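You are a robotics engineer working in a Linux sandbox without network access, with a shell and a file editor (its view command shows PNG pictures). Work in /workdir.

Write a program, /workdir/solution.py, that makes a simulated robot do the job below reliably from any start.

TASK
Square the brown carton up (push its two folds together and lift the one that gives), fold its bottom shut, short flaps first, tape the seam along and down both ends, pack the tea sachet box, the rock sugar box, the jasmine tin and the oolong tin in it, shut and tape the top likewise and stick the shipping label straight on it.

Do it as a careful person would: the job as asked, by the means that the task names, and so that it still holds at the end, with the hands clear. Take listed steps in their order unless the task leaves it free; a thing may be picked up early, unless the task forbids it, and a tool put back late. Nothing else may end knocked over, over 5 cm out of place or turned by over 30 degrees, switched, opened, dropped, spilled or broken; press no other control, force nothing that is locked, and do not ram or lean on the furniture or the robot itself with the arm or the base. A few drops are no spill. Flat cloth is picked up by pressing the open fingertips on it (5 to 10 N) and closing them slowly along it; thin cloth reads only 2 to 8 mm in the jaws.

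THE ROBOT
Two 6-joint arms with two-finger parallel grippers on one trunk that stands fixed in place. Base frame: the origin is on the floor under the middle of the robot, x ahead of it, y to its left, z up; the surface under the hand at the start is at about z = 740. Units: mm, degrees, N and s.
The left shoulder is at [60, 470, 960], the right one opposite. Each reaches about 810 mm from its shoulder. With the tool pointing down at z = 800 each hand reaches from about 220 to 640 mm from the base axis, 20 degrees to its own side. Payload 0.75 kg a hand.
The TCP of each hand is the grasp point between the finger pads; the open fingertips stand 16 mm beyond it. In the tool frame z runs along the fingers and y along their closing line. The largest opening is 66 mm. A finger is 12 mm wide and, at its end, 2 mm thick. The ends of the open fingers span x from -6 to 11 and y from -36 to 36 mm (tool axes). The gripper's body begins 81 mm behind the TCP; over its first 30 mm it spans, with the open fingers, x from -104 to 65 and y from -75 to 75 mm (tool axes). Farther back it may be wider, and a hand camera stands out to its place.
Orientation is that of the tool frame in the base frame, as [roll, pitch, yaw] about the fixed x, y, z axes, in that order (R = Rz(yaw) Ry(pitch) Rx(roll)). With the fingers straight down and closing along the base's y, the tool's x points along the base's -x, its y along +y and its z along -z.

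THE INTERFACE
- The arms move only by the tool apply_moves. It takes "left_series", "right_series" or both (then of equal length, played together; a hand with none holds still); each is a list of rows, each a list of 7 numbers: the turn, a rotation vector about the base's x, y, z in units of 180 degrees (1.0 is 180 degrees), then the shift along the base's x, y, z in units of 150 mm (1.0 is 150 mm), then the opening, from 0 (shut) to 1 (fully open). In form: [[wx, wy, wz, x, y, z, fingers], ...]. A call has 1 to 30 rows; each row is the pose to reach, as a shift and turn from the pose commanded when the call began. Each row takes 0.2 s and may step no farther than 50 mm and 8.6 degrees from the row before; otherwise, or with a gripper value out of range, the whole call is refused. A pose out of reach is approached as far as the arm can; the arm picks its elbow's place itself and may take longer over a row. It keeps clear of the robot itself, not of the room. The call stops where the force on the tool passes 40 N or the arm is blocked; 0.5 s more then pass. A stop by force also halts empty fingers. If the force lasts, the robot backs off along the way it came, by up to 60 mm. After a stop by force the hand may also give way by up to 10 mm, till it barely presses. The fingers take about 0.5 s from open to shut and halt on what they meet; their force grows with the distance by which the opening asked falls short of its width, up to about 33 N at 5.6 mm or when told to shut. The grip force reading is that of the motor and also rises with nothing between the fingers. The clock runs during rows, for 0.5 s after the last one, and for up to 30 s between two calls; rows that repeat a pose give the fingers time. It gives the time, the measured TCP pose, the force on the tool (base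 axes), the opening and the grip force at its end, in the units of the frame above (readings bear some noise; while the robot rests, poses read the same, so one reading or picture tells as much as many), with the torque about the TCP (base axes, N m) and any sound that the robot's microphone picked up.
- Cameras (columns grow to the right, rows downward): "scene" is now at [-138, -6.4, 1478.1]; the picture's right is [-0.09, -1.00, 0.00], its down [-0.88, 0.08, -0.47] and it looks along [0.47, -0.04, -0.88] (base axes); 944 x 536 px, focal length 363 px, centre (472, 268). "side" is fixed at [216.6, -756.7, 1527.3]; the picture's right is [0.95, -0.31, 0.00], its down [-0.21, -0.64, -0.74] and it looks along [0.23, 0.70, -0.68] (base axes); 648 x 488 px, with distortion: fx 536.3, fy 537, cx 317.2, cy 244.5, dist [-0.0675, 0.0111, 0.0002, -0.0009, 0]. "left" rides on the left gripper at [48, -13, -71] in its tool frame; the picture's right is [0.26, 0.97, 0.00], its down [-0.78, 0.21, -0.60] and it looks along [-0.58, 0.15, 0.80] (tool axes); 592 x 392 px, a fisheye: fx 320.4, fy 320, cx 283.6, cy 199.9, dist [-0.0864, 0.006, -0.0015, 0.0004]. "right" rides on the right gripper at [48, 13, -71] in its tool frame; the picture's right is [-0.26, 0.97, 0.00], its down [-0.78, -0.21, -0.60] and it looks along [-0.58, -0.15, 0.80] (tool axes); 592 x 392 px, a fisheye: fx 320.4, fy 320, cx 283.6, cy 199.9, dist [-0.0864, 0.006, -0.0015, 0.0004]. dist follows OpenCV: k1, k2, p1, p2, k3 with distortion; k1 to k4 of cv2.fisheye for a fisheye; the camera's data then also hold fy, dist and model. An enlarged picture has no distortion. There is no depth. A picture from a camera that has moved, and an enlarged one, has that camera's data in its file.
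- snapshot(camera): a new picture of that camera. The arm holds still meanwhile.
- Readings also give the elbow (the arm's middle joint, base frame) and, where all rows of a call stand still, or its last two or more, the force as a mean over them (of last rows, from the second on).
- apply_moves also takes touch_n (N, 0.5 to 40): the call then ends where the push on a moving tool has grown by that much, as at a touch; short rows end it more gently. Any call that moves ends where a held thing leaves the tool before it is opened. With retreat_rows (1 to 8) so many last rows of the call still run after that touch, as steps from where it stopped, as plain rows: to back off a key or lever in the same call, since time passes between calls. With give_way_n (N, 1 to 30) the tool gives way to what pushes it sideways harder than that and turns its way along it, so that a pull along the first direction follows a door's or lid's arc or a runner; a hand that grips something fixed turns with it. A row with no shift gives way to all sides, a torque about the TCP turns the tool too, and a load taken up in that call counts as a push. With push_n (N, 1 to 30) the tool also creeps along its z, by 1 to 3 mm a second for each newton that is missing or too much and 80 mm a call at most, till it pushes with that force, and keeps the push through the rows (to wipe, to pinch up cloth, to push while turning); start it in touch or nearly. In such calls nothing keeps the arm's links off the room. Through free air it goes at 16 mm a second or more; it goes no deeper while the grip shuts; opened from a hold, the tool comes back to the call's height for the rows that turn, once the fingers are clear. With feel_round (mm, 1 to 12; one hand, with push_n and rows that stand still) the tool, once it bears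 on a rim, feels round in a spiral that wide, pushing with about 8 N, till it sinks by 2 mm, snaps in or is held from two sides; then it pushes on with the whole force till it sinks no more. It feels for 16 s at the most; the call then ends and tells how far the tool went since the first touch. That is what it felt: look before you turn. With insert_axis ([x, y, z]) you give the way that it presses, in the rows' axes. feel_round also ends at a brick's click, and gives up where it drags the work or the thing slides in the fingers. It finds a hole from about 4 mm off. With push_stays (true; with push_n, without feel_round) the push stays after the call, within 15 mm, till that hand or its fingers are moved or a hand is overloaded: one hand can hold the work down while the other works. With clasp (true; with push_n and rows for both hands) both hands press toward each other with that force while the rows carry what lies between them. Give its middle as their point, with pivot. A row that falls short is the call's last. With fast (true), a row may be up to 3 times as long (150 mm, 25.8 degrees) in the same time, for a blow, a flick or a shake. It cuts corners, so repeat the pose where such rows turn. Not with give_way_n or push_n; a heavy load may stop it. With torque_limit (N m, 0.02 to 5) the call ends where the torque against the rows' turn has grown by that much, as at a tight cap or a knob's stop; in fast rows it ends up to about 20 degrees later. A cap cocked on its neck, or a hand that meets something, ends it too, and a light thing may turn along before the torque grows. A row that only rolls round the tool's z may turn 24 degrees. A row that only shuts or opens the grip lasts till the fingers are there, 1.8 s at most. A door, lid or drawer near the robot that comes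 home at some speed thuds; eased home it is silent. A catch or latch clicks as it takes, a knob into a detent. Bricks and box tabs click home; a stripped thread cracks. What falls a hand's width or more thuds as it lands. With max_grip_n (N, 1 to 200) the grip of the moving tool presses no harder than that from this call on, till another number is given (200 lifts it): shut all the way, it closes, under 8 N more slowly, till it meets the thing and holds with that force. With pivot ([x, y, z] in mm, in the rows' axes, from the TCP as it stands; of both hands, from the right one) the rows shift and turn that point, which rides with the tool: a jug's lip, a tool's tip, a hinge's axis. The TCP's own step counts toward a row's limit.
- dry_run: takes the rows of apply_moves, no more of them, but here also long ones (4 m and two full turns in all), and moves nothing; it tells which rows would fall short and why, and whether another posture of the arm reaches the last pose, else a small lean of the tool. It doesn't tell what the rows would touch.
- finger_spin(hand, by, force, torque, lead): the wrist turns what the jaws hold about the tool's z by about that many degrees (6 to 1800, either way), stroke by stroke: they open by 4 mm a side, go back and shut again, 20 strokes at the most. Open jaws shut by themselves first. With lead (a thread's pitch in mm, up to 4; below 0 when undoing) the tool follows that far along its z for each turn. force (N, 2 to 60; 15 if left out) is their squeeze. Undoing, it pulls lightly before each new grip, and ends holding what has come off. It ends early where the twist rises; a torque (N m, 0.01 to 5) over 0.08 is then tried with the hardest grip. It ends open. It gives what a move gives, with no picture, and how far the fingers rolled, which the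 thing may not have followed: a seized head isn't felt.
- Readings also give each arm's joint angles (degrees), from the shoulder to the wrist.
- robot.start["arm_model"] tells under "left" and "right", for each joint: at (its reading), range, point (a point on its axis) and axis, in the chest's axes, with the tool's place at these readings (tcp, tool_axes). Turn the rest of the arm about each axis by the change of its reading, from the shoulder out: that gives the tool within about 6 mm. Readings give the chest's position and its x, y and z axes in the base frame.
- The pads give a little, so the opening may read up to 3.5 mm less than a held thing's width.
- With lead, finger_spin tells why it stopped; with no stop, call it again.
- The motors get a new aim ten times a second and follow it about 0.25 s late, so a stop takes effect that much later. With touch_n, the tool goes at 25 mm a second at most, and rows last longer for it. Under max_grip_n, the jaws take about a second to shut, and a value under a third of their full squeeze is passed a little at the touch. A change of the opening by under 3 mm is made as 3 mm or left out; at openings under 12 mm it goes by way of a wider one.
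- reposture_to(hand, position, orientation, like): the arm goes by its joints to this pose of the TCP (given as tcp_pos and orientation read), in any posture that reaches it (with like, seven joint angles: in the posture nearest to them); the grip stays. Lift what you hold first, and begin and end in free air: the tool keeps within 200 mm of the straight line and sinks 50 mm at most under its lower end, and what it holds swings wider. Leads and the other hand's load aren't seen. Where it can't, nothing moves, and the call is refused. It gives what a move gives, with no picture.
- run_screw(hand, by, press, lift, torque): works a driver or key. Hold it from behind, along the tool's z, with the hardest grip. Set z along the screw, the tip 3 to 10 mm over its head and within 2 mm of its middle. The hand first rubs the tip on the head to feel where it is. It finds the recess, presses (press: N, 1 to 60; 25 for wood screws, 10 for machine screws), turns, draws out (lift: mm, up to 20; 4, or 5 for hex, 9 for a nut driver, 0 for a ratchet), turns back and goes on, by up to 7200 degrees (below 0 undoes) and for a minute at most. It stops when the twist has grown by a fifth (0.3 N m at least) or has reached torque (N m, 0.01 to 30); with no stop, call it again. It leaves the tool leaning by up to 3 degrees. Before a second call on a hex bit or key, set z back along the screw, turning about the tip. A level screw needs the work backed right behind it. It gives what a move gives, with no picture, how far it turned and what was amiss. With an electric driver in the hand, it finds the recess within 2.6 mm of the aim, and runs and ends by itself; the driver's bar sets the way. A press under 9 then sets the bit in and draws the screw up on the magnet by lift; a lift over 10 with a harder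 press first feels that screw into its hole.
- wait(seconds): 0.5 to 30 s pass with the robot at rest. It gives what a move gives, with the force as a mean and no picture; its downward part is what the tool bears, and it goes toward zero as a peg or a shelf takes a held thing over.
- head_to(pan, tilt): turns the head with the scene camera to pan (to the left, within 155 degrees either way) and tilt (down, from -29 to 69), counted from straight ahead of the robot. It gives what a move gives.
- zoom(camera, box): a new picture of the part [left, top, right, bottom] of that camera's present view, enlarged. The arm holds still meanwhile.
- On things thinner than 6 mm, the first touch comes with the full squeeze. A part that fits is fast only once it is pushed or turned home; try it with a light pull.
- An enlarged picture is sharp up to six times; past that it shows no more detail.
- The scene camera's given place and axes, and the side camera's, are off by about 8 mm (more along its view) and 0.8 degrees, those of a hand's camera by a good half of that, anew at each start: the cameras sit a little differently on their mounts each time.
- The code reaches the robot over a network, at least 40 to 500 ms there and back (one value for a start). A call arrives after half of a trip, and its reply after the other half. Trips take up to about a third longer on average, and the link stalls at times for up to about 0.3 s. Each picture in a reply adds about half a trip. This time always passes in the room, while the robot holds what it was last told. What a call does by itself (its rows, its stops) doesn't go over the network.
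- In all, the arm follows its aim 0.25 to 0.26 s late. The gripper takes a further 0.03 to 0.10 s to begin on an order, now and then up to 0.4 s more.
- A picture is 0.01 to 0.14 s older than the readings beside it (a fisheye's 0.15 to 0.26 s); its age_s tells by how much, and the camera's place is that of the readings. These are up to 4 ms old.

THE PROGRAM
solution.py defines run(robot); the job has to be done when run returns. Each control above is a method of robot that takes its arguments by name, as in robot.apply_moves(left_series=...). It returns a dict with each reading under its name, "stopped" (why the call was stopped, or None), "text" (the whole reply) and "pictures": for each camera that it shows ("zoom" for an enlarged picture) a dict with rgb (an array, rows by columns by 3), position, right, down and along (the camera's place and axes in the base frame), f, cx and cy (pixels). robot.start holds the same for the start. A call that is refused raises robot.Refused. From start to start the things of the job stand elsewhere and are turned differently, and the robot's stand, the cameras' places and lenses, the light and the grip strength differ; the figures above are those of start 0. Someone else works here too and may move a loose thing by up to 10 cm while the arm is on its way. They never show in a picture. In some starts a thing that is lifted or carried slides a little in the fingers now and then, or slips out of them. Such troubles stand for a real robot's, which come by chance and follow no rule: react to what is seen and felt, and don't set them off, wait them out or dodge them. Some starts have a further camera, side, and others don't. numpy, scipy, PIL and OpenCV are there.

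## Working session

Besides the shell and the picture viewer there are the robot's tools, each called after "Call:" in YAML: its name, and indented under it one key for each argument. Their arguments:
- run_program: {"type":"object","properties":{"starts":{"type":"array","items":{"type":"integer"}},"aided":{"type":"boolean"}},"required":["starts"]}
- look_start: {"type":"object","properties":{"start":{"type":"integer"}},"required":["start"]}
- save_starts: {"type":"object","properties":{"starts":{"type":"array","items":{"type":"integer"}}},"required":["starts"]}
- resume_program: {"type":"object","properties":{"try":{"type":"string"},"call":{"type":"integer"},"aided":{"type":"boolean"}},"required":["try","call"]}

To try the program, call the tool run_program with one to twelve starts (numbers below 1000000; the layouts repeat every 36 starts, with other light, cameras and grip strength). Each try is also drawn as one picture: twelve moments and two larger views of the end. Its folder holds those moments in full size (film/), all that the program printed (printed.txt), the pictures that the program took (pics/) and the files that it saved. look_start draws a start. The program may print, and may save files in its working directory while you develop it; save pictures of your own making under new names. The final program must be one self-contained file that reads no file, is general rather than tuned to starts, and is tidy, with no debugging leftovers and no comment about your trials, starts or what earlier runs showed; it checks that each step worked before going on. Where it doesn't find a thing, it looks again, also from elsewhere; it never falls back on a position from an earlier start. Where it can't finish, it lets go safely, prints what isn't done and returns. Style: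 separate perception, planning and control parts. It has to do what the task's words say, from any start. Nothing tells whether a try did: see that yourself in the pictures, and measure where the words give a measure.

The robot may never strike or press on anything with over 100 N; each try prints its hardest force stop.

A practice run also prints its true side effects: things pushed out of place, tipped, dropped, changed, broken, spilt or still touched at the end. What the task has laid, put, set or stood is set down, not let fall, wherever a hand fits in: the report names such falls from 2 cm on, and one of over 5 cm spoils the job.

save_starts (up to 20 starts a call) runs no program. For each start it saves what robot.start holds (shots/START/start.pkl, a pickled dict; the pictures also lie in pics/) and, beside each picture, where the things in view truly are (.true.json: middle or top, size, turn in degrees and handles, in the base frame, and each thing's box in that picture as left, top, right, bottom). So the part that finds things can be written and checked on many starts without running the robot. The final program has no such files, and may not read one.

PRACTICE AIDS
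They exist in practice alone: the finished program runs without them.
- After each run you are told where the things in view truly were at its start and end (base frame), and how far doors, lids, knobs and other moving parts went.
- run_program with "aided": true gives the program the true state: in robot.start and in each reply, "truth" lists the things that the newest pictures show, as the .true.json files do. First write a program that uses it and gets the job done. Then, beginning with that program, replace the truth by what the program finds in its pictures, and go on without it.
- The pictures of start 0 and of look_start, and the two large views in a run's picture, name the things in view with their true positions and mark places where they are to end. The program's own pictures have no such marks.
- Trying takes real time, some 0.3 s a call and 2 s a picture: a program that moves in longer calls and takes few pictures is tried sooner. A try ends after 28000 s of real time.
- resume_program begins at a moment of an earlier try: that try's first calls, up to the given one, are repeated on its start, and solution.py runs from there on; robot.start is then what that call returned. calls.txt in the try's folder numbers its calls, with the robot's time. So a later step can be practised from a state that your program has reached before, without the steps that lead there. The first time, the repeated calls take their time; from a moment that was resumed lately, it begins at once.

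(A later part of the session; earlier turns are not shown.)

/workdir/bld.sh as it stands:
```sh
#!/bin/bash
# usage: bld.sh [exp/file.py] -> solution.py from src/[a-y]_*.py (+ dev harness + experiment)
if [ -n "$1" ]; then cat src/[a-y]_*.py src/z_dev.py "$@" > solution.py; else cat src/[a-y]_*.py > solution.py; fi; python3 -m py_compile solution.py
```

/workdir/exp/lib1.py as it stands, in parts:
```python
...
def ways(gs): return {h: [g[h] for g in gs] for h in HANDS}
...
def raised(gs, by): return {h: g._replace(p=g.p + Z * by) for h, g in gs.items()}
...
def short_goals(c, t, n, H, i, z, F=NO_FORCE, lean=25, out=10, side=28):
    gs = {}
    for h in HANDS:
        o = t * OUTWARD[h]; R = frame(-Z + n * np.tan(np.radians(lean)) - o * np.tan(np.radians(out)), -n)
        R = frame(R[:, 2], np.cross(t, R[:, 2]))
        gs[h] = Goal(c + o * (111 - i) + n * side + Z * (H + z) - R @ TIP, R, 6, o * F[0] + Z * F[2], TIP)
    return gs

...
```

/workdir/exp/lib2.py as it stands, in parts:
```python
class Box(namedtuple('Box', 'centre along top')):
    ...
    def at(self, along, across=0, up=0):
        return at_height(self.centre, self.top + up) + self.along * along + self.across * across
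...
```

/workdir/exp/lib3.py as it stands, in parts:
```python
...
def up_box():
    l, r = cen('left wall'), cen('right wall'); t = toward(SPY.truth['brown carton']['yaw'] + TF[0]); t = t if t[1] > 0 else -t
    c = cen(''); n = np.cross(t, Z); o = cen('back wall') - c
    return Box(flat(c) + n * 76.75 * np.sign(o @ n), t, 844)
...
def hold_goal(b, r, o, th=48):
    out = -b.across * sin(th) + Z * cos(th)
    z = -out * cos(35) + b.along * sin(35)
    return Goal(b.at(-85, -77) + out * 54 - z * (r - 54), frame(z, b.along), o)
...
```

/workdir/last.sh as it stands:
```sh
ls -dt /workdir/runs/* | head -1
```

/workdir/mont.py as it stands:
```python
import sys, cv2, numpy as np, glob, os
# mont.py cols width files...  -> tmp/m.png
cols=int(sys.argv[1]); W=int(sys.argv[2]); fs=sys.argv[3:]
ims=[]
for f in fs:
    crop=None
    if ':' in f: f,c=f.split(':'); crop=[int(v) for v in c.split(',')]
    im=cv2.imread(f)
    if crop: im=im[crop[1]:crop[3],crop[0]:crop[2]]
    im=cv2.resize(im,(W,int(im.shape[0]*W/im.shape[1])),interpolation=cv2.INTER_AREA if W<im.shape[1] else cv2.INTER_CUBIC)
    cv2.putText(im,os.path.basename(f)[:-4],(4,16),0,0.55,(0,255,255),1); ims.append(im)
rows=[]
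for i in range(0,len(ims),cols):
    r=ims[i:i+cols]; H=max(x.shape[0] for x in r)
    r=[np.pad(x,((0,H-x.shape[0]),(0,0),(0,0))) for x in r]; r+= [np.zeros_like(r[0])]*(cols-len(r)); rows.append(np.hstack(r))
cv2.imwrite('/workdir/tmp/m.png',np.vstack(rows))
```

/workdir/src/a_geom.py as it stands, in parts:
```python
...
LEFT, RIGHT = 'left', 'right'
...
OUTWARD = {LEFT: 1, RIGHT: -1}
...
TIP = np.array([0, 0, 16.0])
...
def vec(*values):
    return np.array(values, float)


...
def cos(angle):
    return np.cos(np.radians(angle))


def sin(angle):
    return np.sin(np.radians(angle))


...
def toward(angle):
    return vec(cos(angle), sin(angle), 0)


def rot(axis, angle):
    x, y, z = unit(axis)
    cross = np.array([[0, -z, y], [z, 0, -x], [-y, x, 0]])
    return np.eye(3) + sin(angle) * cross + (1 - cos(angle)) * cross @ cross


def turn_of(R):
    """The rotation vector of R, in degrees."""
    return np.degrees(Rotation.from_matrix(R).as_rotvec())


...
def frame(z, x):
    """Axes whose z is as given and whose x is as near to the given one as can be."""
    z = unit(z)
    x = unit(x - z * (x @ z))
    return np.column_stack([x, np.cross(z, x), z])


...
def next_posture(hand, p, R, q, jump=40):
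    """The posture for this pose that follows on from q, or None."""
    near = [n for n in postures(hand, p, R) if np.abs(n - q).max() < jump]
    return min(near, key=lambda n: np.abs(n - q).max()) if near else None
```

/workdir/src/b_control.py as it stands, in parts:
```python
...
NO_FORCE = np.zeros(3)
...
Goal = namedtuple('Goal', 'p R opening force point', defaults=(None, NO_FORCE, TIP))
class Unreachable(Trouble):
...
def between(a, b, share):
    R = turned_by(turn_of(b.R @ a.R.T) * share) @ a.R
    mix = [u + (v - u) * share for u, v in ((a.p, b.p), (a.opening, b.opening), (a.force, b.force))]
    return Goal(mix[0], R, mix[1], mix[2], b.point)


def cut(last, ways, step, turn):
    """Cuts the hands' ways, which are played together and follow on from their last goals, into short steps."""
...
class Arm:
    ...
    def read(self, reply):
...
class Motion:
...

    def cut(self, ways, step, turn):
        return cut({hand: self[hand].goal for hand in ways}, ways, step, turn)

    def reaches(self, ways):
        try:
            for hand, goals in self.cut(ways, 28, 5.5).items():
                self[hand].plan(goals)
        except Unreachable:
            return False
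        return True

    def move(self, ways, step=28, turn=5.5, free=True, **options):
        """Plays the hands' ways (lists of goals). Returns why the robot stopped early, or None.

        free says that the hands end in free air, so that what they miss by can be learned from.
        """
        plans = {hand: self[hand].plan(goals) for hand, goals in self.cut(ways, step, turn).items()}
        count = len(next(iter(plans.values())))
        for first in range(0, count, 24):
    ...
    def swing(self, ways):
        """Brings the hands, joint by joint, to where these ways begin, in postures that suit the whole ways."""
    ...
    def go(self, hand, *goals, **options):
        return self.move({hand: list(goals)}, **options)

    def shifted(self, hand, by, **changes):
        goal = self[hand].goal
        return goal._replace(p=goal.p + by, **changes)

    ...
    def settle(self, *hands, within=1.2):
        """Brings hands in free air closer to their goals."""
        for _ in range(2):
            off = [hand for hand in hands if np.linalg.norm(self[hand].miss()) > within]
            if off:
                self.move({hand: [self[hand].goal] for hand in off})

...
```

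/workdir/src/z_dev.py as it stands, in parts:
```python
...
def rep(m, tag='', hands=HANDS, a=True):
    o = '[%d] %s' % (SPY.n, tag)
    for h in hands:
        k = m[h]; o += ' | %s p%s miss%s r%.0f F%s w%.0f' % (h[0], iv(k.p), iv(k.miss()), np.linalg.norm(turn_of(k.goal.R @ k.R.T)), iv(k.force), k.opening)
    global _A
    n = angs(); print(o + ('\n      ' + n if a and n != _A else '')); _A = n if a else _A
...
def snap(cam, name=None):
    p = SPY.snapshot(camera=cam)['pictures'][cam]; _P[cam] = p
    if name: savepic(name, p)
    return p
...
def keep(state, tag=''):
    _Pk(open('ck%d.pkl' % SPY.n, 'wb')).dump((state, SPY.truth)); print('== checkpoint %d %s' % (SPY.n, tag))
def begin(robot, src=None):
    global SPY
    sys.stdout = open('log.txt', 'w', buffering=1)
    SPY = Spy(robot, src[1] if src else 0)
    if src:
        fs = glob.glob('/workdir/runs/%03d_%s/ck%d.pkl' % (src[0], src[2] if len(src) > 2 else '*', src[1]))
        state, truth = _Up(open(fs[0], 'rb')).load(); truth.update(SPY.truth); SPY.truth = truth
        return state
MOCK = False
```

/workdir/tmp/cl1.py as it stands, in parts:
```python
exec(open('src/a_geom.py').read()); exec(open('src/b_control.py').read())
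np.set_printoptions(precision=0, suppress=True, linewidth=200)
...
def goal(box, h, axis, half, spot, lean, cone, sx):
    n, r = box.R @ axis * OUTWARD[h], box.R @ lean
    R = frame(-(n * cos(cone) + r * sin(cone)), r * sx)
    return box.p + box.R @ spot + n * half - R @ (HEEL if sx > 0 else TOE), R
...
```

Call:
resume_program:
  try: "071_start31"
  call: 328
  aided: true

```text
start 31: the program ran to its end; ended at 794 s after 72 calls; force stops 0; side effects: parcel back top is still touched; picture: runs/073_start31/film.png
truly, at the start (base frame, mm): brown carton middle [386.0, -51.0, 742.0], turned -97.0 degrees; tea sachet box middle [402.0, 186.0, 761.0], turned 145.0 degrees; brown carton inside top [342.0, -46.0, 818.0], turned -97.0 degrees; rock sugar box middle [474.0, 331.0, 758.0], turned 97.0 degrees; jasmine tin middle [388.0, 337.0, 761.0], turned 116.0 degrees; oolong tin middle [539.0, 159.0, 761.0], turned 124.0 degrees; shipping label middle [653.0, -323.0, 815.0], turned -103.0 degrees; brown carton back bottom flap middle [280.0, -189.0, 751.0], turned to 0.0 degrees (shut 90.0, open 0.0); brown carton back wall middle [368.0, -200.0, 751.0], turned to 178.0 degrees (shut 90.0, open 0.0); brown carton front bottom flap middle [298.0, -40.0, 742.0], turned to 0.0 degrees (shut 90.0, open 0.0); brown carton left bottom flap middle [306.0, -6.0, 748.0], turned to 0.0 degrees (shut 90.0, open 0.0); brown carton left wall middle [390.0, -16.0, 748.0], turned to 2.0 degrees (shut 90.0, open 0.0); brown carton back top flap middle [456.0, -211.0, 751.0], turned to 0.0 degrees (shut 90.0, open 0.0); brown carton front top flap middle [474.0, -62.0, 742.0], turned to 0.0 degrees (shut 90.0, open 0.0); brown carton left top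 flap middle [475.0, -26.0, 748.0], turned to 0.0 degrees (shut 90.0, open 0.0); red tape gun middle [429.0, -392.0, 769.0], turned -9.0 degrees
truly, at the end (base frame, mm): brown carton middle [390.0, 88.0, 793.0], turned -41.0 degrees; tea sachet box middle [344.0, 466.0, 761.0], turned -179.0 degrees; brown carton inside top [340.0, 30.0, 748.0], turned -41.0 degrees; rock sugar box middle [280.0, 83.0, 765.0], turned -132.0 degrees; jasmine tin middle [326.0, 5.0, 765.0], turned -151.0 degrees; oolong tin middle [358.0, 59.0, 765.0], turned 64.0 degrees; shipping label middle [653.0, -323.0, 815.0], turned -103.0 degrees; brown carton back top flap middle [275.0, -52.0, 869.0], turned to -47.6 degrees (shut 90.0, open 0.0); brown carton right top flap middle [426.0, -44.0, 878.0], turned to 1.0 degrees (shut 90.0, open 0.0); brown carton back wall middle [293.0, -31.0, 793.0], turned to 91.8 degrees (shut 90.0, open 0.0); brown carton right wall middle [426.0, -45.0, 793.0], turned to 88.2 degrees (shut 90.0, open 0.0); brown carton right bottom flap middle [397.0, -20.0, 746.0], turned to 89.7 degrees (shut 90.0, open 0.0); brown carton back bottom flap middle [318.0, -2.0, 742.0], turned to 89.8 degrees (shut 90.0, open 0.0); brown carton front bottom flap middle [365.0, 59.0, 742.0], turned to 89.9 degrees (shut 90.0, open 0.0); brown carton left top flap middle [257.0, 101.0, 878.0], turned to 1.3 degrees (shut 90.0, open 0.0); brown carton front top flap middle [408.0, 109.0, 869.0], turned to -47.3 degrees (shut 90.0, open 0.0)
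truly, parts that move: brown carton back bottom flap turns from 90 (shut) to 0 (open) degrees: 0 at the start, 0 to 90.1 on the way, 89.8 at the end; brown carton back wall turns from 90 (shut) to 0 (open) degrees: 178 at the start, 91.7 to 178 on the way, 91.8 at the end; brown carton front bottom flap turns from 90 (shut) to 0 (open) degrees: 0 at the start, 0 to 90.3 on the way, 89.9 at the end; brown carton left bottom flap turns from 90 (shut) to 0 (open) degrees: 0 at the start, 0 to 91.3 on the way, 89.7 at the end; brown carton left wall turns from 90 (shut) to 0 (open) degrees: 2 at the start, 2 to 88.3 on the way, 88.2 at the end; brown carton back top flap turns from 90 (shut) to 0 (open) degrees: 0 at the start, -48.5 to 0 on the way, -47.6 at the end; brown carton front top flap turns from 90 (shut) to 0 (open) degrees: 0 at the start, -47.5 to 0 on the way, -47.3 at the end; brown carton left top flap turns from 90 (shut) to 0 (open) degrees: 0 at the start, 0 to 1.4 on the way, 1.3 at the end
```

```bash
cd /workdir; d=$(./last.sh); cat $d/log.txt | cut -c1-220; python3 mont.py 4 400 $(for n in $d/a_*.png; do echo $n:350,170,590,380; done)
```

```text
[333] pinch | r p(324,-145,879) miss(0,-0,1) r0 F(-1,-0,1) w2
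      BBF:90 BTF:-48 BW:92 FBF:90 LBF:91 LTF:1 RBF:90 RTF:1 RW:88 (392,50,792) y-42 t90
[335] dragged | r p(326,-109,880) miss(-1,0,0) r0 F(-2,-2,1) w2
      BBF:90 BTF:-48 BW:92 FBF:90 LBF:91 LTF:1 RBF:90 RTF:1 RW:88 (390,86,792) y-41 t90
[339] at tea sachet box | l p(302,531,779) miss(0,1,-1) r0 F(1,1,2) w66
[340] shut | l p(301,532,778) miss(2,-1,0) r1 F(-2,-0,2) w54
   !! [342] STOP stopped in row 5 (left hand): the held thing left the tool; the commanded pose is now the measured one
[347] down | l p(357,18,789) miss(-0,-1,-1) r0 F(1,-2,1) w0
[350] behind | l p(318,46,786) miss(1,-1,0) r0 F(0,0,1) w6
[351] shoved | l p(367,7,782) miss(-1,-2,1) r0 F(-2,4,1) w6
[354] out
      BBF:90 BTF:-48 BW:92 FBF:90 FTF:-47 LTF:1 RBF:90 RTF:1 RW:88 (391,88,792) y-41 t90
    tea(283,331,-83) y41 t0 roc(61,424,-86) y38 t0 jas(232,438,-83) y39 t0 ool(-65,227,-83) y-16 t0
[356] at rock sugar box | l p(564,398,771) miss(1,1,1) r1 F(-0,-0,2) w66
[357] shut | l p(567,399,773) miss(-2,0,-1) r1 F(-2,-1,1) w50
[363] down | l p(318,53,782) miss(-0,0,0) r0 F(-0,0,3) w50
[366] behind | l p(352,22,785) miss(-1,-1,0) r0 F(1,-1,1) w6
[367] shoved | l p(302,64,784) miss(-2,1,-1) r1 F(6,-7,-2) w6
[370] out
      BBF:90 BTF:-48 BW:92 FBF:90 FTF:-47 LTF:1 RBF:90 RTF:1 RW:88 (390,88,793) y-41 t90
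    tea(283,332,-83) y41 t0 roc(81,1,-78) y88 t0 jas(231,439,-83) y39 t0 ool(-66,228,-83) y-16 t0
[373] at jasmine tin | l p(444,522,777) miss(0,-1,1) r0 F(-0,0,2) w66
[374] shut | l p(443,519,777) miss(1,2,1) r1 F(-1,-0,-0) w55
[379] down | l p(321,11,788) miss(-1,-1,0) r0 F(-0,-1,1) w54
[383] out
    tea(283,332,-83) y41 t0 roc(80,1,-79) y88 t0 jas(-6,-28,-79) y69 t0 ool(-66,228,-83) y-16 t0
[388] at oolong tin | l p(532,167,778) miss(2,1,-0) r0 F(1,-0,3) w64
[389] shut | l p(537,167,779) miss(-3,0,-1) r1 F(-4,2,1) w55
[396] down | l p(353,63,789) miss(-0,-0,-1) r0 F(1,-1,-0) w54
[400] out
    tea(283,332,-83) y41 t0 roc(80,1,-79) y88 t0 jas(-6,-28,-79) y69 t0 ool(5,34,-79) y-76 t0
== checkpoint 400 
```

View /workdir/tmp/m.png

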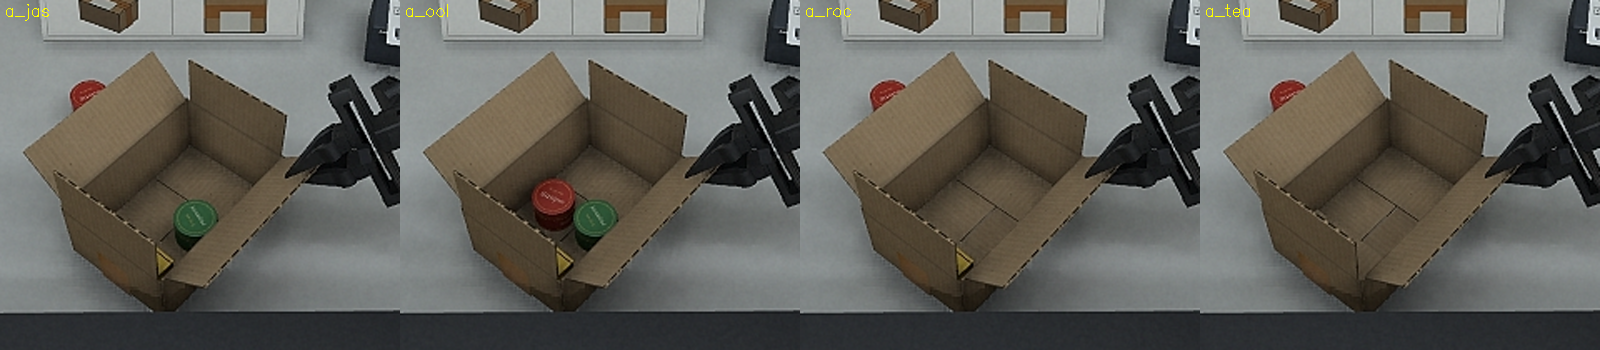

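```bash
cd /workdir
python3 - <<'E'
s=open('src/b_control.py').read()
a=s.index("    def cut(self, ways, step, turn):"); b=s.index("    def reaches(")
s=s[:a]+'''    def cut(self, ways, step, turn):
        """The ways in short steps, shorter still where the wrist's joints turn fast."""
        ahead = list(zip(*cut({hand: self[hand].goal for hand in ways}, ways, step, turn).values()))
        done, now = [[self[hand].goal for hand in ways]], [self[hand].plan_q for hand in ways]
        while ahead:
            then = [next_posture(hand, goal.p, goal.R, q, jump=16) for hand, goal, q in zip(ways, ahead[0], now)]
            stuck = [k for k, q in enumerate(then) if q is None]
            if not stuck:
                done.append(ahead.pop(0))
                now = then
                continue
            a, b = done[-1][stuck[0]], ahead[0][stuck[0]]
            if np.linalg.norm(b.p - a.p) / 4 + np.linalg.norm(turn_of(b.R @ a.R.T)) < 0.3:
                raise Unreachable(f'the {list(ways)[stuck[0]]} arm cannot reach {np.round(b.p)}')
            ahead.insert(0, [between(u, v, 0.5) for u, v in zip(done[-1], ahead[0])])
        return dict(zip(ways, zip(*done[1:])))

'''+s[b:]
open('src/b_control.py','w').write(s)
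E
cat >> exp/lib3.py <<'E'
RAIL = vec(17, 0, -73)
def rail_goal(b, z, F=0, back=0, lean=57):
    R = frame(b.across * sin(lean) - Z * cos(lean), -Z)
    return Goal(b.at(0, -19, z) - R @ RAIL - R[:, 2] * back, R, 6, -Z * F, RAIL)
def flap_goal(b, h, th, off=4, r=58, tilt=50, skew=0, F=0):
    o = b.across * OUTWARD[h]; R = frame(rot(Z, skew) @ -o * sin(tilt) - Z * cos(tilt), b.along)
    return Goal(b.at(0, 0, -2 + r * cos(th) + off * sin(th)) + o * (77 - r * sin(th) + off * cos(th)) - R @ TIP, R, 6, -Z * F)
E
cat > exp/i4.py <<'E'
def run(robot):
    m = begin(robot, (73, 400)); snap('scene')
    b = Box(vec(338, 0, 0), toward(140), 844)
    m.go(RIGHT, hold_goal(b, 54, 0), step=8, free=False); m.go(RIGHT, hold_goal(b, 54, 20), hold_goal(b, 54, 45), hold_goal(b, 120, 45)); snap('scene'); rep(m, 'dragged', [RIGHT])
    if not MOCK: b = up_box()
    def G(i, z, F=NO_FORCE): return short_goals(b.centre, b.along, b.across, 840, i, z, F, out=8)
    m.swing(ways([G(-45, 120), G(-35, 55), G(42, 5)])); m.move(ways([G(-35, 55)])); rep(m, 'pre')
    m.move(ways([G(0, 55), G(25, 50), G(42, 30), G(42, 5), G(40, -16)]), step=8, free=False); rep(m, 'shut')
    m.move(ways([G(40, 40), G(20, 110)]), step=14); rep(m, 'up', ())
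    m.go(LEFT, m.shifted(LEFT, b.across * 130)); m.swing({LEFT: [raised({0: flap_goal(b, LEFT, -48, 45)}, 80)[0], flap_goal(b, LEFT, -48, 30), flap_goal(b, LEFT, 90)]}); m.go(LEFT, flap_goal(b, LEFT, -48, 32))
    m.go(RIGHT, rail_goal(b, 150), rail_goal(b, 110)); m.settle(RIGHT); snap('scene'); rep(m, 'over', [RIGHT]); print(m[RIGHT].q)
    if not MOCK: b = up_box()
    for z, F in ((50, 0), (25, 3), (5, 8), (-1, 12)): m.go(RIGHT, rail_goal(b, z, F), step=8, free=False); rep(m, 'rail %d' % z, [RIGHT])
    snap('scene', 'a0'); print(m[RIGHT].q)
    for th in (-48, -25, 0, 25, 50): m.go(LEFT, flap_goal(b, LEFT, th), step=10, free=False); rep(m, 'far %d' % th, [LEFT])
    snap('scene', 'a1')
    m.go(RIGHT, rail_goal(b, 15, 0, 5), rail_goal(b, 50, 0, 35), rail_goal(b, 70, 0, 110), step=10); rep(m, 'rail off', [RIGHT])
    m.go(LEFT, flap_goal(b, LEFT, 70), flap_goal(b, LEFT, 90, 4, F=10), step=10, free=False); rep(m, 'far shut', [LEFT]); snap('scene', 'a2'); keep((m, b))
    def N(th, off=4, **k): return flap_goal(b, RIGHT, th, off, tilt=42, skew=28, **k)
    m.go(RIGHT, raised({0: N(-48, 60)}, 90)[0], N(-48, 35)); rep(m, 'near pre', [RIGHT]); print(m[RIGHT].q)
    for th in (-48, -25, 0, 25, 50, 70): m.go(RIGHT, N(th), step=10, free=False); rep(m, 'near %d' % th, [RIGHT])
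    m.go(RIGHT, N(90, F=10), step=10, free=False); rep(m, 'near shut'); snap('scene', 'a3')
    m.move({LEFT: [flap_goal(b, LEFT, th, o) for th, o in ((70, 4), (45, 8), (20, 20), (20, 60))], RIGHT: [N(th, o) for th, o in ((70, 4), (45, 8), (20, 20), (20, 60))]}, step=10)
    snap('scene', 'a4'); rep(m, 'off'); keep((m, b))
E
./bld.sh exp/lib1.py exp/lib2.py exp/lib3.py exp/i4.py && OMP_NUM_THREADS=1 python3 mock.py 31 -v 2>&1 | sed 's/array//g' | tail -32 | cut -c1-150
```

```text
  mock dragged ('l', ([ 31.,  -4., 123.,  -7.,  61., -95.])) ('r', ([ 20.,   8., 131.,  77.,  55., -12.]))
  mock pre ('l', ([ 75.,  19.,  98., -26.,  74., 134.])) ('r', ([ 40.,  30.,  80.,  15.,  48., -20.]))
  mock shut ('l', ([ 70.,  36.,  85., -27.,  69., 131.])) ('r', ([ 49.,  35.,  87.,  14.,  35., -12.]))
  mock up ('l', ([ 72.,  23.,  80., -25.,  85., 124.])) ('r', ([ 47.,  26.,  76.,  11.,  54., -10.]))
  mock over ('l', ([ 26.,  46.,  69.,  48.,  84., -28.])) ('r', ([ 62.,  25.,  98., -92.,  10.,  99.]))
[ 61.9  25.5  98.5 -92.4  10.   98.9]
  mock rail 50 ('l', ([ 26.,  46.,  69.,  48.,  84., -28.])) ('r', ([  62.,   32.,  100., -132.,   14.,  140.]))
  mock rail 25 ('l', ([ 26.,  46.,  69.,  48.,  84., -28.])) ('r', ([  62.,   36.,  100., -141.,   16.,  149.]))
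  mock rail 5 ('l', ([ 26.,  46.,  69.,  48.,  84., -28.])) ('r', ([  62.,   39.,  100., -146.,   18.,  154.]))
  mock rail -1 ('l', ([ 26.,  46.,  69.,  48.,  84., -28.])) ('r', ([  62.,   39.,  100., -147.,   19.,  155.]))
[  61.9   39.4  100.  -147.1   18.6  155.1]
  mock far -48 ('l', ([ 28.,  44.,  70.,  49.,  84., -25.])) ('r', ([  62.,   39.,  100., -147.,   19.,  155.]))
  mock far -25 ('l', ([ 30.,  42.,  70.,  49.,  83., -23.])) ('r', ([  62.,   39.,  100., -147.,   19.,  155.]))
  mock far 0 ('l', ([ 33.,  40.,  71.,  50.,  81., -21.])) ('r', ([  62.,   39.,  100., -147.,   19.,  155.]))
  mock far 25 ('l', ([ 36.,  40.,  72.,  51.,  79., -20.])) ('r', ([  62.,   39.,  100., -147.,   19.,  155.]))
  mock far 50 ('l', ([ 38.,  41.,  73.,  52.,  76., -21.])) ('r', ([  62.,   39.,  100., -147.,   19.,  155.]))
  mock rail off ('l', ([ 38.,  41.,  73.,  52.,  76., -21.])) ('r', ([  65.,   10.,  119., -111.,   14.,  120.]))
  mock far shut ('l', ([ 40.,  45.,  75.,  54.,  72., -23.])) ('r', ([  65.,   10.,  119., -111.,   14.,  120.]))
== checkpoint 432 
  mock near pre ('l', ([ 40.,  45.,  75.,  54.,  72., -23.])) ('r', ([ 55.,   5., 138.,  98.,  16.,  -4.]))
[ 54.6   5.1 137.5  97.8  15.6  -4.4]
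  mock near -48 ('l', ([ 40.,  45.,  75.,  54.,  72., -23.])) ('r', ([ 54.,   4., 132.,  75.,  16.,  19.]))
  mock near -25 ('l', ([ 40.,  45.,  75.,  54.,  72., -23.])) ('r', ([ 54.,   5., 127.,  62.,  18.,  32.]))
  mock near 0 ('l', ([ 40.,  45.,  75.,  54.,  72., -23.])) ('r', ([ 54.,   7., 122.,  55.,  20.,  39.]))
  mock near 25 ('l', ([ 40.,  45.,  75.,  54.,  72., -23.])) ('r', ([ 53.,  12., 116.,  53.,  20.,  42.]))
  mock near 50 ('l', ([ 40.,  45.,  75.,  54.,  72., -23.])) ('r', ([ 53.,  17., 112.,  55.,  20.,  40.]))
  mock near 70 ('l', ([ 40.,  45.,  75.,  54.,  72., -23.])) ('r', ([ 53.,  20., 110.,  59.,  19.,  35.]))
  mock near shut ('l', ([ 40.,  45.,  75.,  54.,  72., -23.])) ('r', ([ 53.,  23., 110.,  66.,  18.,  28.]))
  mock off ('l', ([ 29.,  40.,  68.,  49.,  86., -21.])) ('r', ([ 54.,   0., 127.,  51.,  20.,  44.]))
== checkpoint 443 
mock ok: calls 43 rows 324
```

Call:
resume_program:
  try: "073_start31"
  call: 400
  aided: true

```text
start 31: the program ran to its end; ended at 888 s after 45 calls; force stops 0; side effects: none; picture: runs/074_start31/film.png
truly, at the start (base frame, mm): brown carton middle [386.0, -51.0, 742.0], turned -97.0 degrees; tea sachet box middle [402.0, 186.0, 761.0], turned 145.0 degrees; brown carton inside top [342.0, -46.0, 818.0], turned -97.0 degrees; rock sugar box middle [474.0, 331.0, 758.0], turned 97.0 degrees; jasmine tin middle [388.0, 337.0, 761.0], turned 116.0 degrees; oolong tin middle [539.0, 159.0, 761.0], turned 124.0 degrees; shipping label middle [653.0, -323.0, 815.0], turned -103.0 degrees; brown carton back bottom flap middle [280.0, -189.0, 751.0], turned to 0.0 degrees (shut 90.0, open 0.0); brown carton back wall middle [368.0, -200.0, 751.0], turned to 178.0 degrees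 (shut 90.0, open 0.0); brown carton front bottom flap middle [298.0, -40.0, 742.0], turned to 0.0 degrees (shut 90.0, open 0.0); brown carton left bottom flap middle [306.0, -6.0, 748.0], turned to 0.0 degrees (shut 90.0, open 0.0); brown carton left wall middle [390.0, -16.0, 748.0], turned to 2.0 degrees (shut 90.0, open 0.0); brown carton back top flap middle [456.0, -211.0, 751.0], turned to 0.0 degrees (shut 90.0, open 0.0); brown carton front top flap middle [474.0, -62.0, 742.0], turned to 0.0 degrees (shut 90.0, open 0.0); brown carton left top flap middle [475.0, -26.0, 748.0], turned to 0.0 degrees (shut 90.0, open 0.0); red tape gun middle [429.0, -392.0, 769.0], turned -9.0 degrees
truly, at the end (base frame, mm): brown carton middle [404.0, 43.0, 793.0], turned -44.0 degrees; tea sachet box middle [309.0, -3.0, 768.0], turned -15.0 degrees; brown carton inside top [351.0, -12.0, 748.0], turned -44.0 degrees; rock sugar box middle [573.0, 390.0, 758.0], turned 178.0 degrees; jasmine tin middle [453.0, 513.0, 761.0], turned 179.0 degrees; oolong tin middle [539.0, 159.0, 761.0], turned 124.0 degrees; shipping label middle [653.0, -323.0, 815.0], turned -103.0 degrees; brown carton back top flap middle [319.0, -52.0, 871.0], turned to 43.2 degrees (shut 90.0, open 0.0); brown carton front top flap middle [383.0, 22.0, 868.0], turned to 50.6 degrees (shut 90.0, open 0.0); brown carton back wall middle [301.0, -70.0, 792.0], turned to 91.7 degrees (shut 90.0, open 0.0); brown carton right top flap middle [405.0, -65.0, 841.0], turned to 88.0 degrees (shut 90.0, open 0.0); brown carton left top flap middle [300.0, 38.0, 841.0], turned to 88.3 degrees (shut 90.0, open 0.0); brown carton back bottom flap middle [327.0, -43.0, 742.0], turned to 89.8 degrees (shut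 90.0, open 0.0); brown carton right wall middle [433.0, -91.0, 793.0], turned to 88.3 degrees (shut 90.0, open 0.0); brown carton front bottom flap middle [378.0, 16.0, 742.0], turned to 89.8 degrees (shut 90.0, open 0.0); brown carton left wall middle [272.0, 64.0, 793.0], turned to 88.3 degrees (shut 90.0, open 0.0)
truly, parts that move: brown carton back bottom flap turns from 90 (shut) to 0 (open) degrees: 0 at the start, 0 to 90.1 on the way, 89.8 at the end; brown carton back wall turns from 90 (shut) to 0 (open) degrees: 178 at the start, 91.7 to 178 on the way, 91.7 at the end; brown carton front bottom flap turns from 90 (shut) to 0 (open) degrees: 0 at the start, 0 to 90.3 on the way, 89.8 at the end; brown carton left bottom flap turns from 90 (shut) to 0 (open) degrees: 0 at the start, 0 to 91.3 on the way, 89.7 at the end; brown carton left wall turns from 90 (shut) to 0 (open) degrees: 2 at the start, 2 to 88.3 on the way, 88.3 at the end; brown carton back top flap turns from 90 (shut) to 0 (open) degrees: 0 at the start, -48.5 to 90.3 on the way, 43.2 at the end; brown carton front top flap turns from 90 (shut) to 0 (open) degrees: 0 at the start, -50.8 to 90.3 on the way, 50.6 at the end; brown carton left top flap turns from 90 (shut) to 0 (open) degrees: 0 at the start, -1.4 to 117.1 on the way, 88.3 at the end
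```

```bash
cd /workdir; d=$(./last.sh); cat $d/log.txt | cut -c1-200 | sed 's/.BF:[0-9]* //g; s/.W:[0-9]* //g'; python3 mont.py 3 530 $(for n in $d/a?.png; do echo $n:340,130,640,380; done)
```

```text
[404] dragged | r p(332,-195,920) miss(-1,-5,-4) r1 F(3,1,-1) w45
      BTF:-48 LTF:-1 RTF:-1 (409,48,794) y-45 t91
[409] pre | l p(261,120,911) miss(-1,-1,-1) r1 F(-1,0,1) w6 | r p(472,-88,910) miss(0,-1,-1) r0 F(1,1,2) w7
      BTF:-48 FTF:-47 LTF:-1 RTF:-1 (409,48,794) y-45 t91
[410] shut | l p(317,65,842) miss(-3,1,-4) r1 F(1,-1,6) w6 | r p(422,-34,843) miss(-3,-2,-5) r1 F(0,-0,6) w7
      FTF:-47 LTF:117 RTF:115 (410,49,792) y-43 t89
[411] up
      BTF:-48 FTF:-47 LTF:59 RTF:58 (408,48,794) y-43 t91
[420] over | r p(388,37,928) miss(-0,-0,-0) r1 F(-1,-2,2) w7
      BTF:-48 FTF:-47 LTF:59 RTF:58 (408,48,794) y-43 t91
[ 61.5  26.9  96.2 -86.9  13.2  94.8]
[421] rail 50 | r p(389,36,869) miss(-2,0,-1) r1 F(0,1,1) w7
      FTF:-47 LTF:59 RTF:58 (408,48,794) y-43 t91
[422] rail 25 | r p(388,34,840) miss(-1,2,3) r1 F(-0,0,4) w7
      FTF:-47 LTF:70 RTF:71 (408,48,794) y-43 t91
[423] rail 5 | r p(386,32,813) miss(1,5,11) r1 F(-2,-1,7) w7
      FTF:-47 LTF:92 RTF:92 (408,47,794) y-43 t91
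   !! [424] the right wrist leant on something, up to 4 N
[424] rail -1 | r p(386,32,806) miss(1,5,11) r1 F(-0,2,8) w7
      FTF:-47 LTF:101 RTF:101 (408,47,794) y-43 t91
[  60.6   41.    98.5 -142.1   18.   151.2]
[426] far -48 | l p(445,96,890) miss(-1,2,-1) r0 F(7,-3,-2) w6
      FTF:-44 LTF:101 RTF:101 (408,47,794) y-43 t91
[427] far -25 | l p(433,85,902) miss(-1,0,1) r0 F(7,-4,-2) w6
      FTF:-28 LTF:101 RTF:101 (408,47,794) y-43 t91
[428] far 0 | l p(419,69,909) miss(-4,-2,1) r0 F(7,-2,-1) w6
      FTF:-6 LTF:101 RTF:101 (408,47,794) y-43 t91
[429] far 25 | l p(403,50,909) miss(-4,-1,-2) r1 F(6,-2,-0) w6
      FTF:19 LTF:101 RTF:101 (408,47,794) y-43 t91
[430] far 50 | l p(389,36,896) miss(-5,-3,-3) r1 F(2,2,3) w6
      FTF:42 LTF:101 RTF:101 (408,47,794) y-43 t91
[432] rail off | r p(326,-32,948) miss(-1,-0,0) r1 F(1,3,-3) w7
      BTF:-48 FTF:40 LTF:88 RTF:84 (404,42,794) y-44 t91
[433] far shut | l p(375,21,859) miss(-1,1,-2) r1 F(0,3,19) w4
      BTF:-48 FTF:90 LTF:90 RTF:90 (404,43,792) y-44 t89
== checkpoint 434 
[435] near pre | r p(253,-118,869) miss(0,-1,-2) r0 F(1,0,0) w7
      BTF:-48 FTF:90 LTF:90 RTF:90 (404,43,792) y-44 t90
[ 54.1   5.6 136.1  96.1  14.5  -1.6]
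[436] near -48 | r p(267,-104,887) miss(0,1,2) r1 F(-0,0,-2) w7
      BTF:-32 FTF:90 LTF:90 RTF:90 (404,43,792) y-44 t90
[437] near -25 | r p(279,-92,902) miss(0,2,3) r1 F(-3,-4,-1) w6
      BTF:-16 FTF:90 LTF:90 RTF:90 (404,43,792) y-44 t90
[438] near 0 | r p(294,-74,909) miss(2,2,3) r0 F(-5,-5,-1) w6
      BTF:7 FTF:90 LTF:90 RTF:90 (404,43,792) y-44 t90
[439] near 25 | r p(310,-55,905) miss(2,2,3) r0 F(-5,-4,-1) w6
      BTF:32 FTF:90 LTF:90 RTF:90 (404,43,792) y-44 t90
[440] near 50 | r p(324,-39,893) miss(2,1,1) r0 F(-5,-6,3) w7
      BTF:54 FTF:90 LTF:90 RTF:90 (404,43,792) y-44 t90
[441] near 70 | r p(333,-30,879) miss(2,-0,-2) r0 F(-5,-5,5) w7
      BTF:73 FTF:90 LTF:90 RTF:90 (404,43,792) y-44 t90
[442] near shut | l p(375,21,857) miss(-1,1,-1) r1 F(0,4,17) w4 | r p(335,-28,860) miss(2,2,-3) r0 F(-8,-11,21) w6
      BTF:90 FTF:90 LTF:90 RTF:90 (404,43,792) y-44 t90
[445] off | l p(438,92,927) miss(-1,-1,0) r0 F(-5,4,-0) w6 | r p(275,-97,927) miss(-1,1,2) r0 F(2,3,-2) w7
      BTF:43 FTF:51 LTF:88 RTF:88 (404,43,793) y-44 t90
== checkpoint 445 
```

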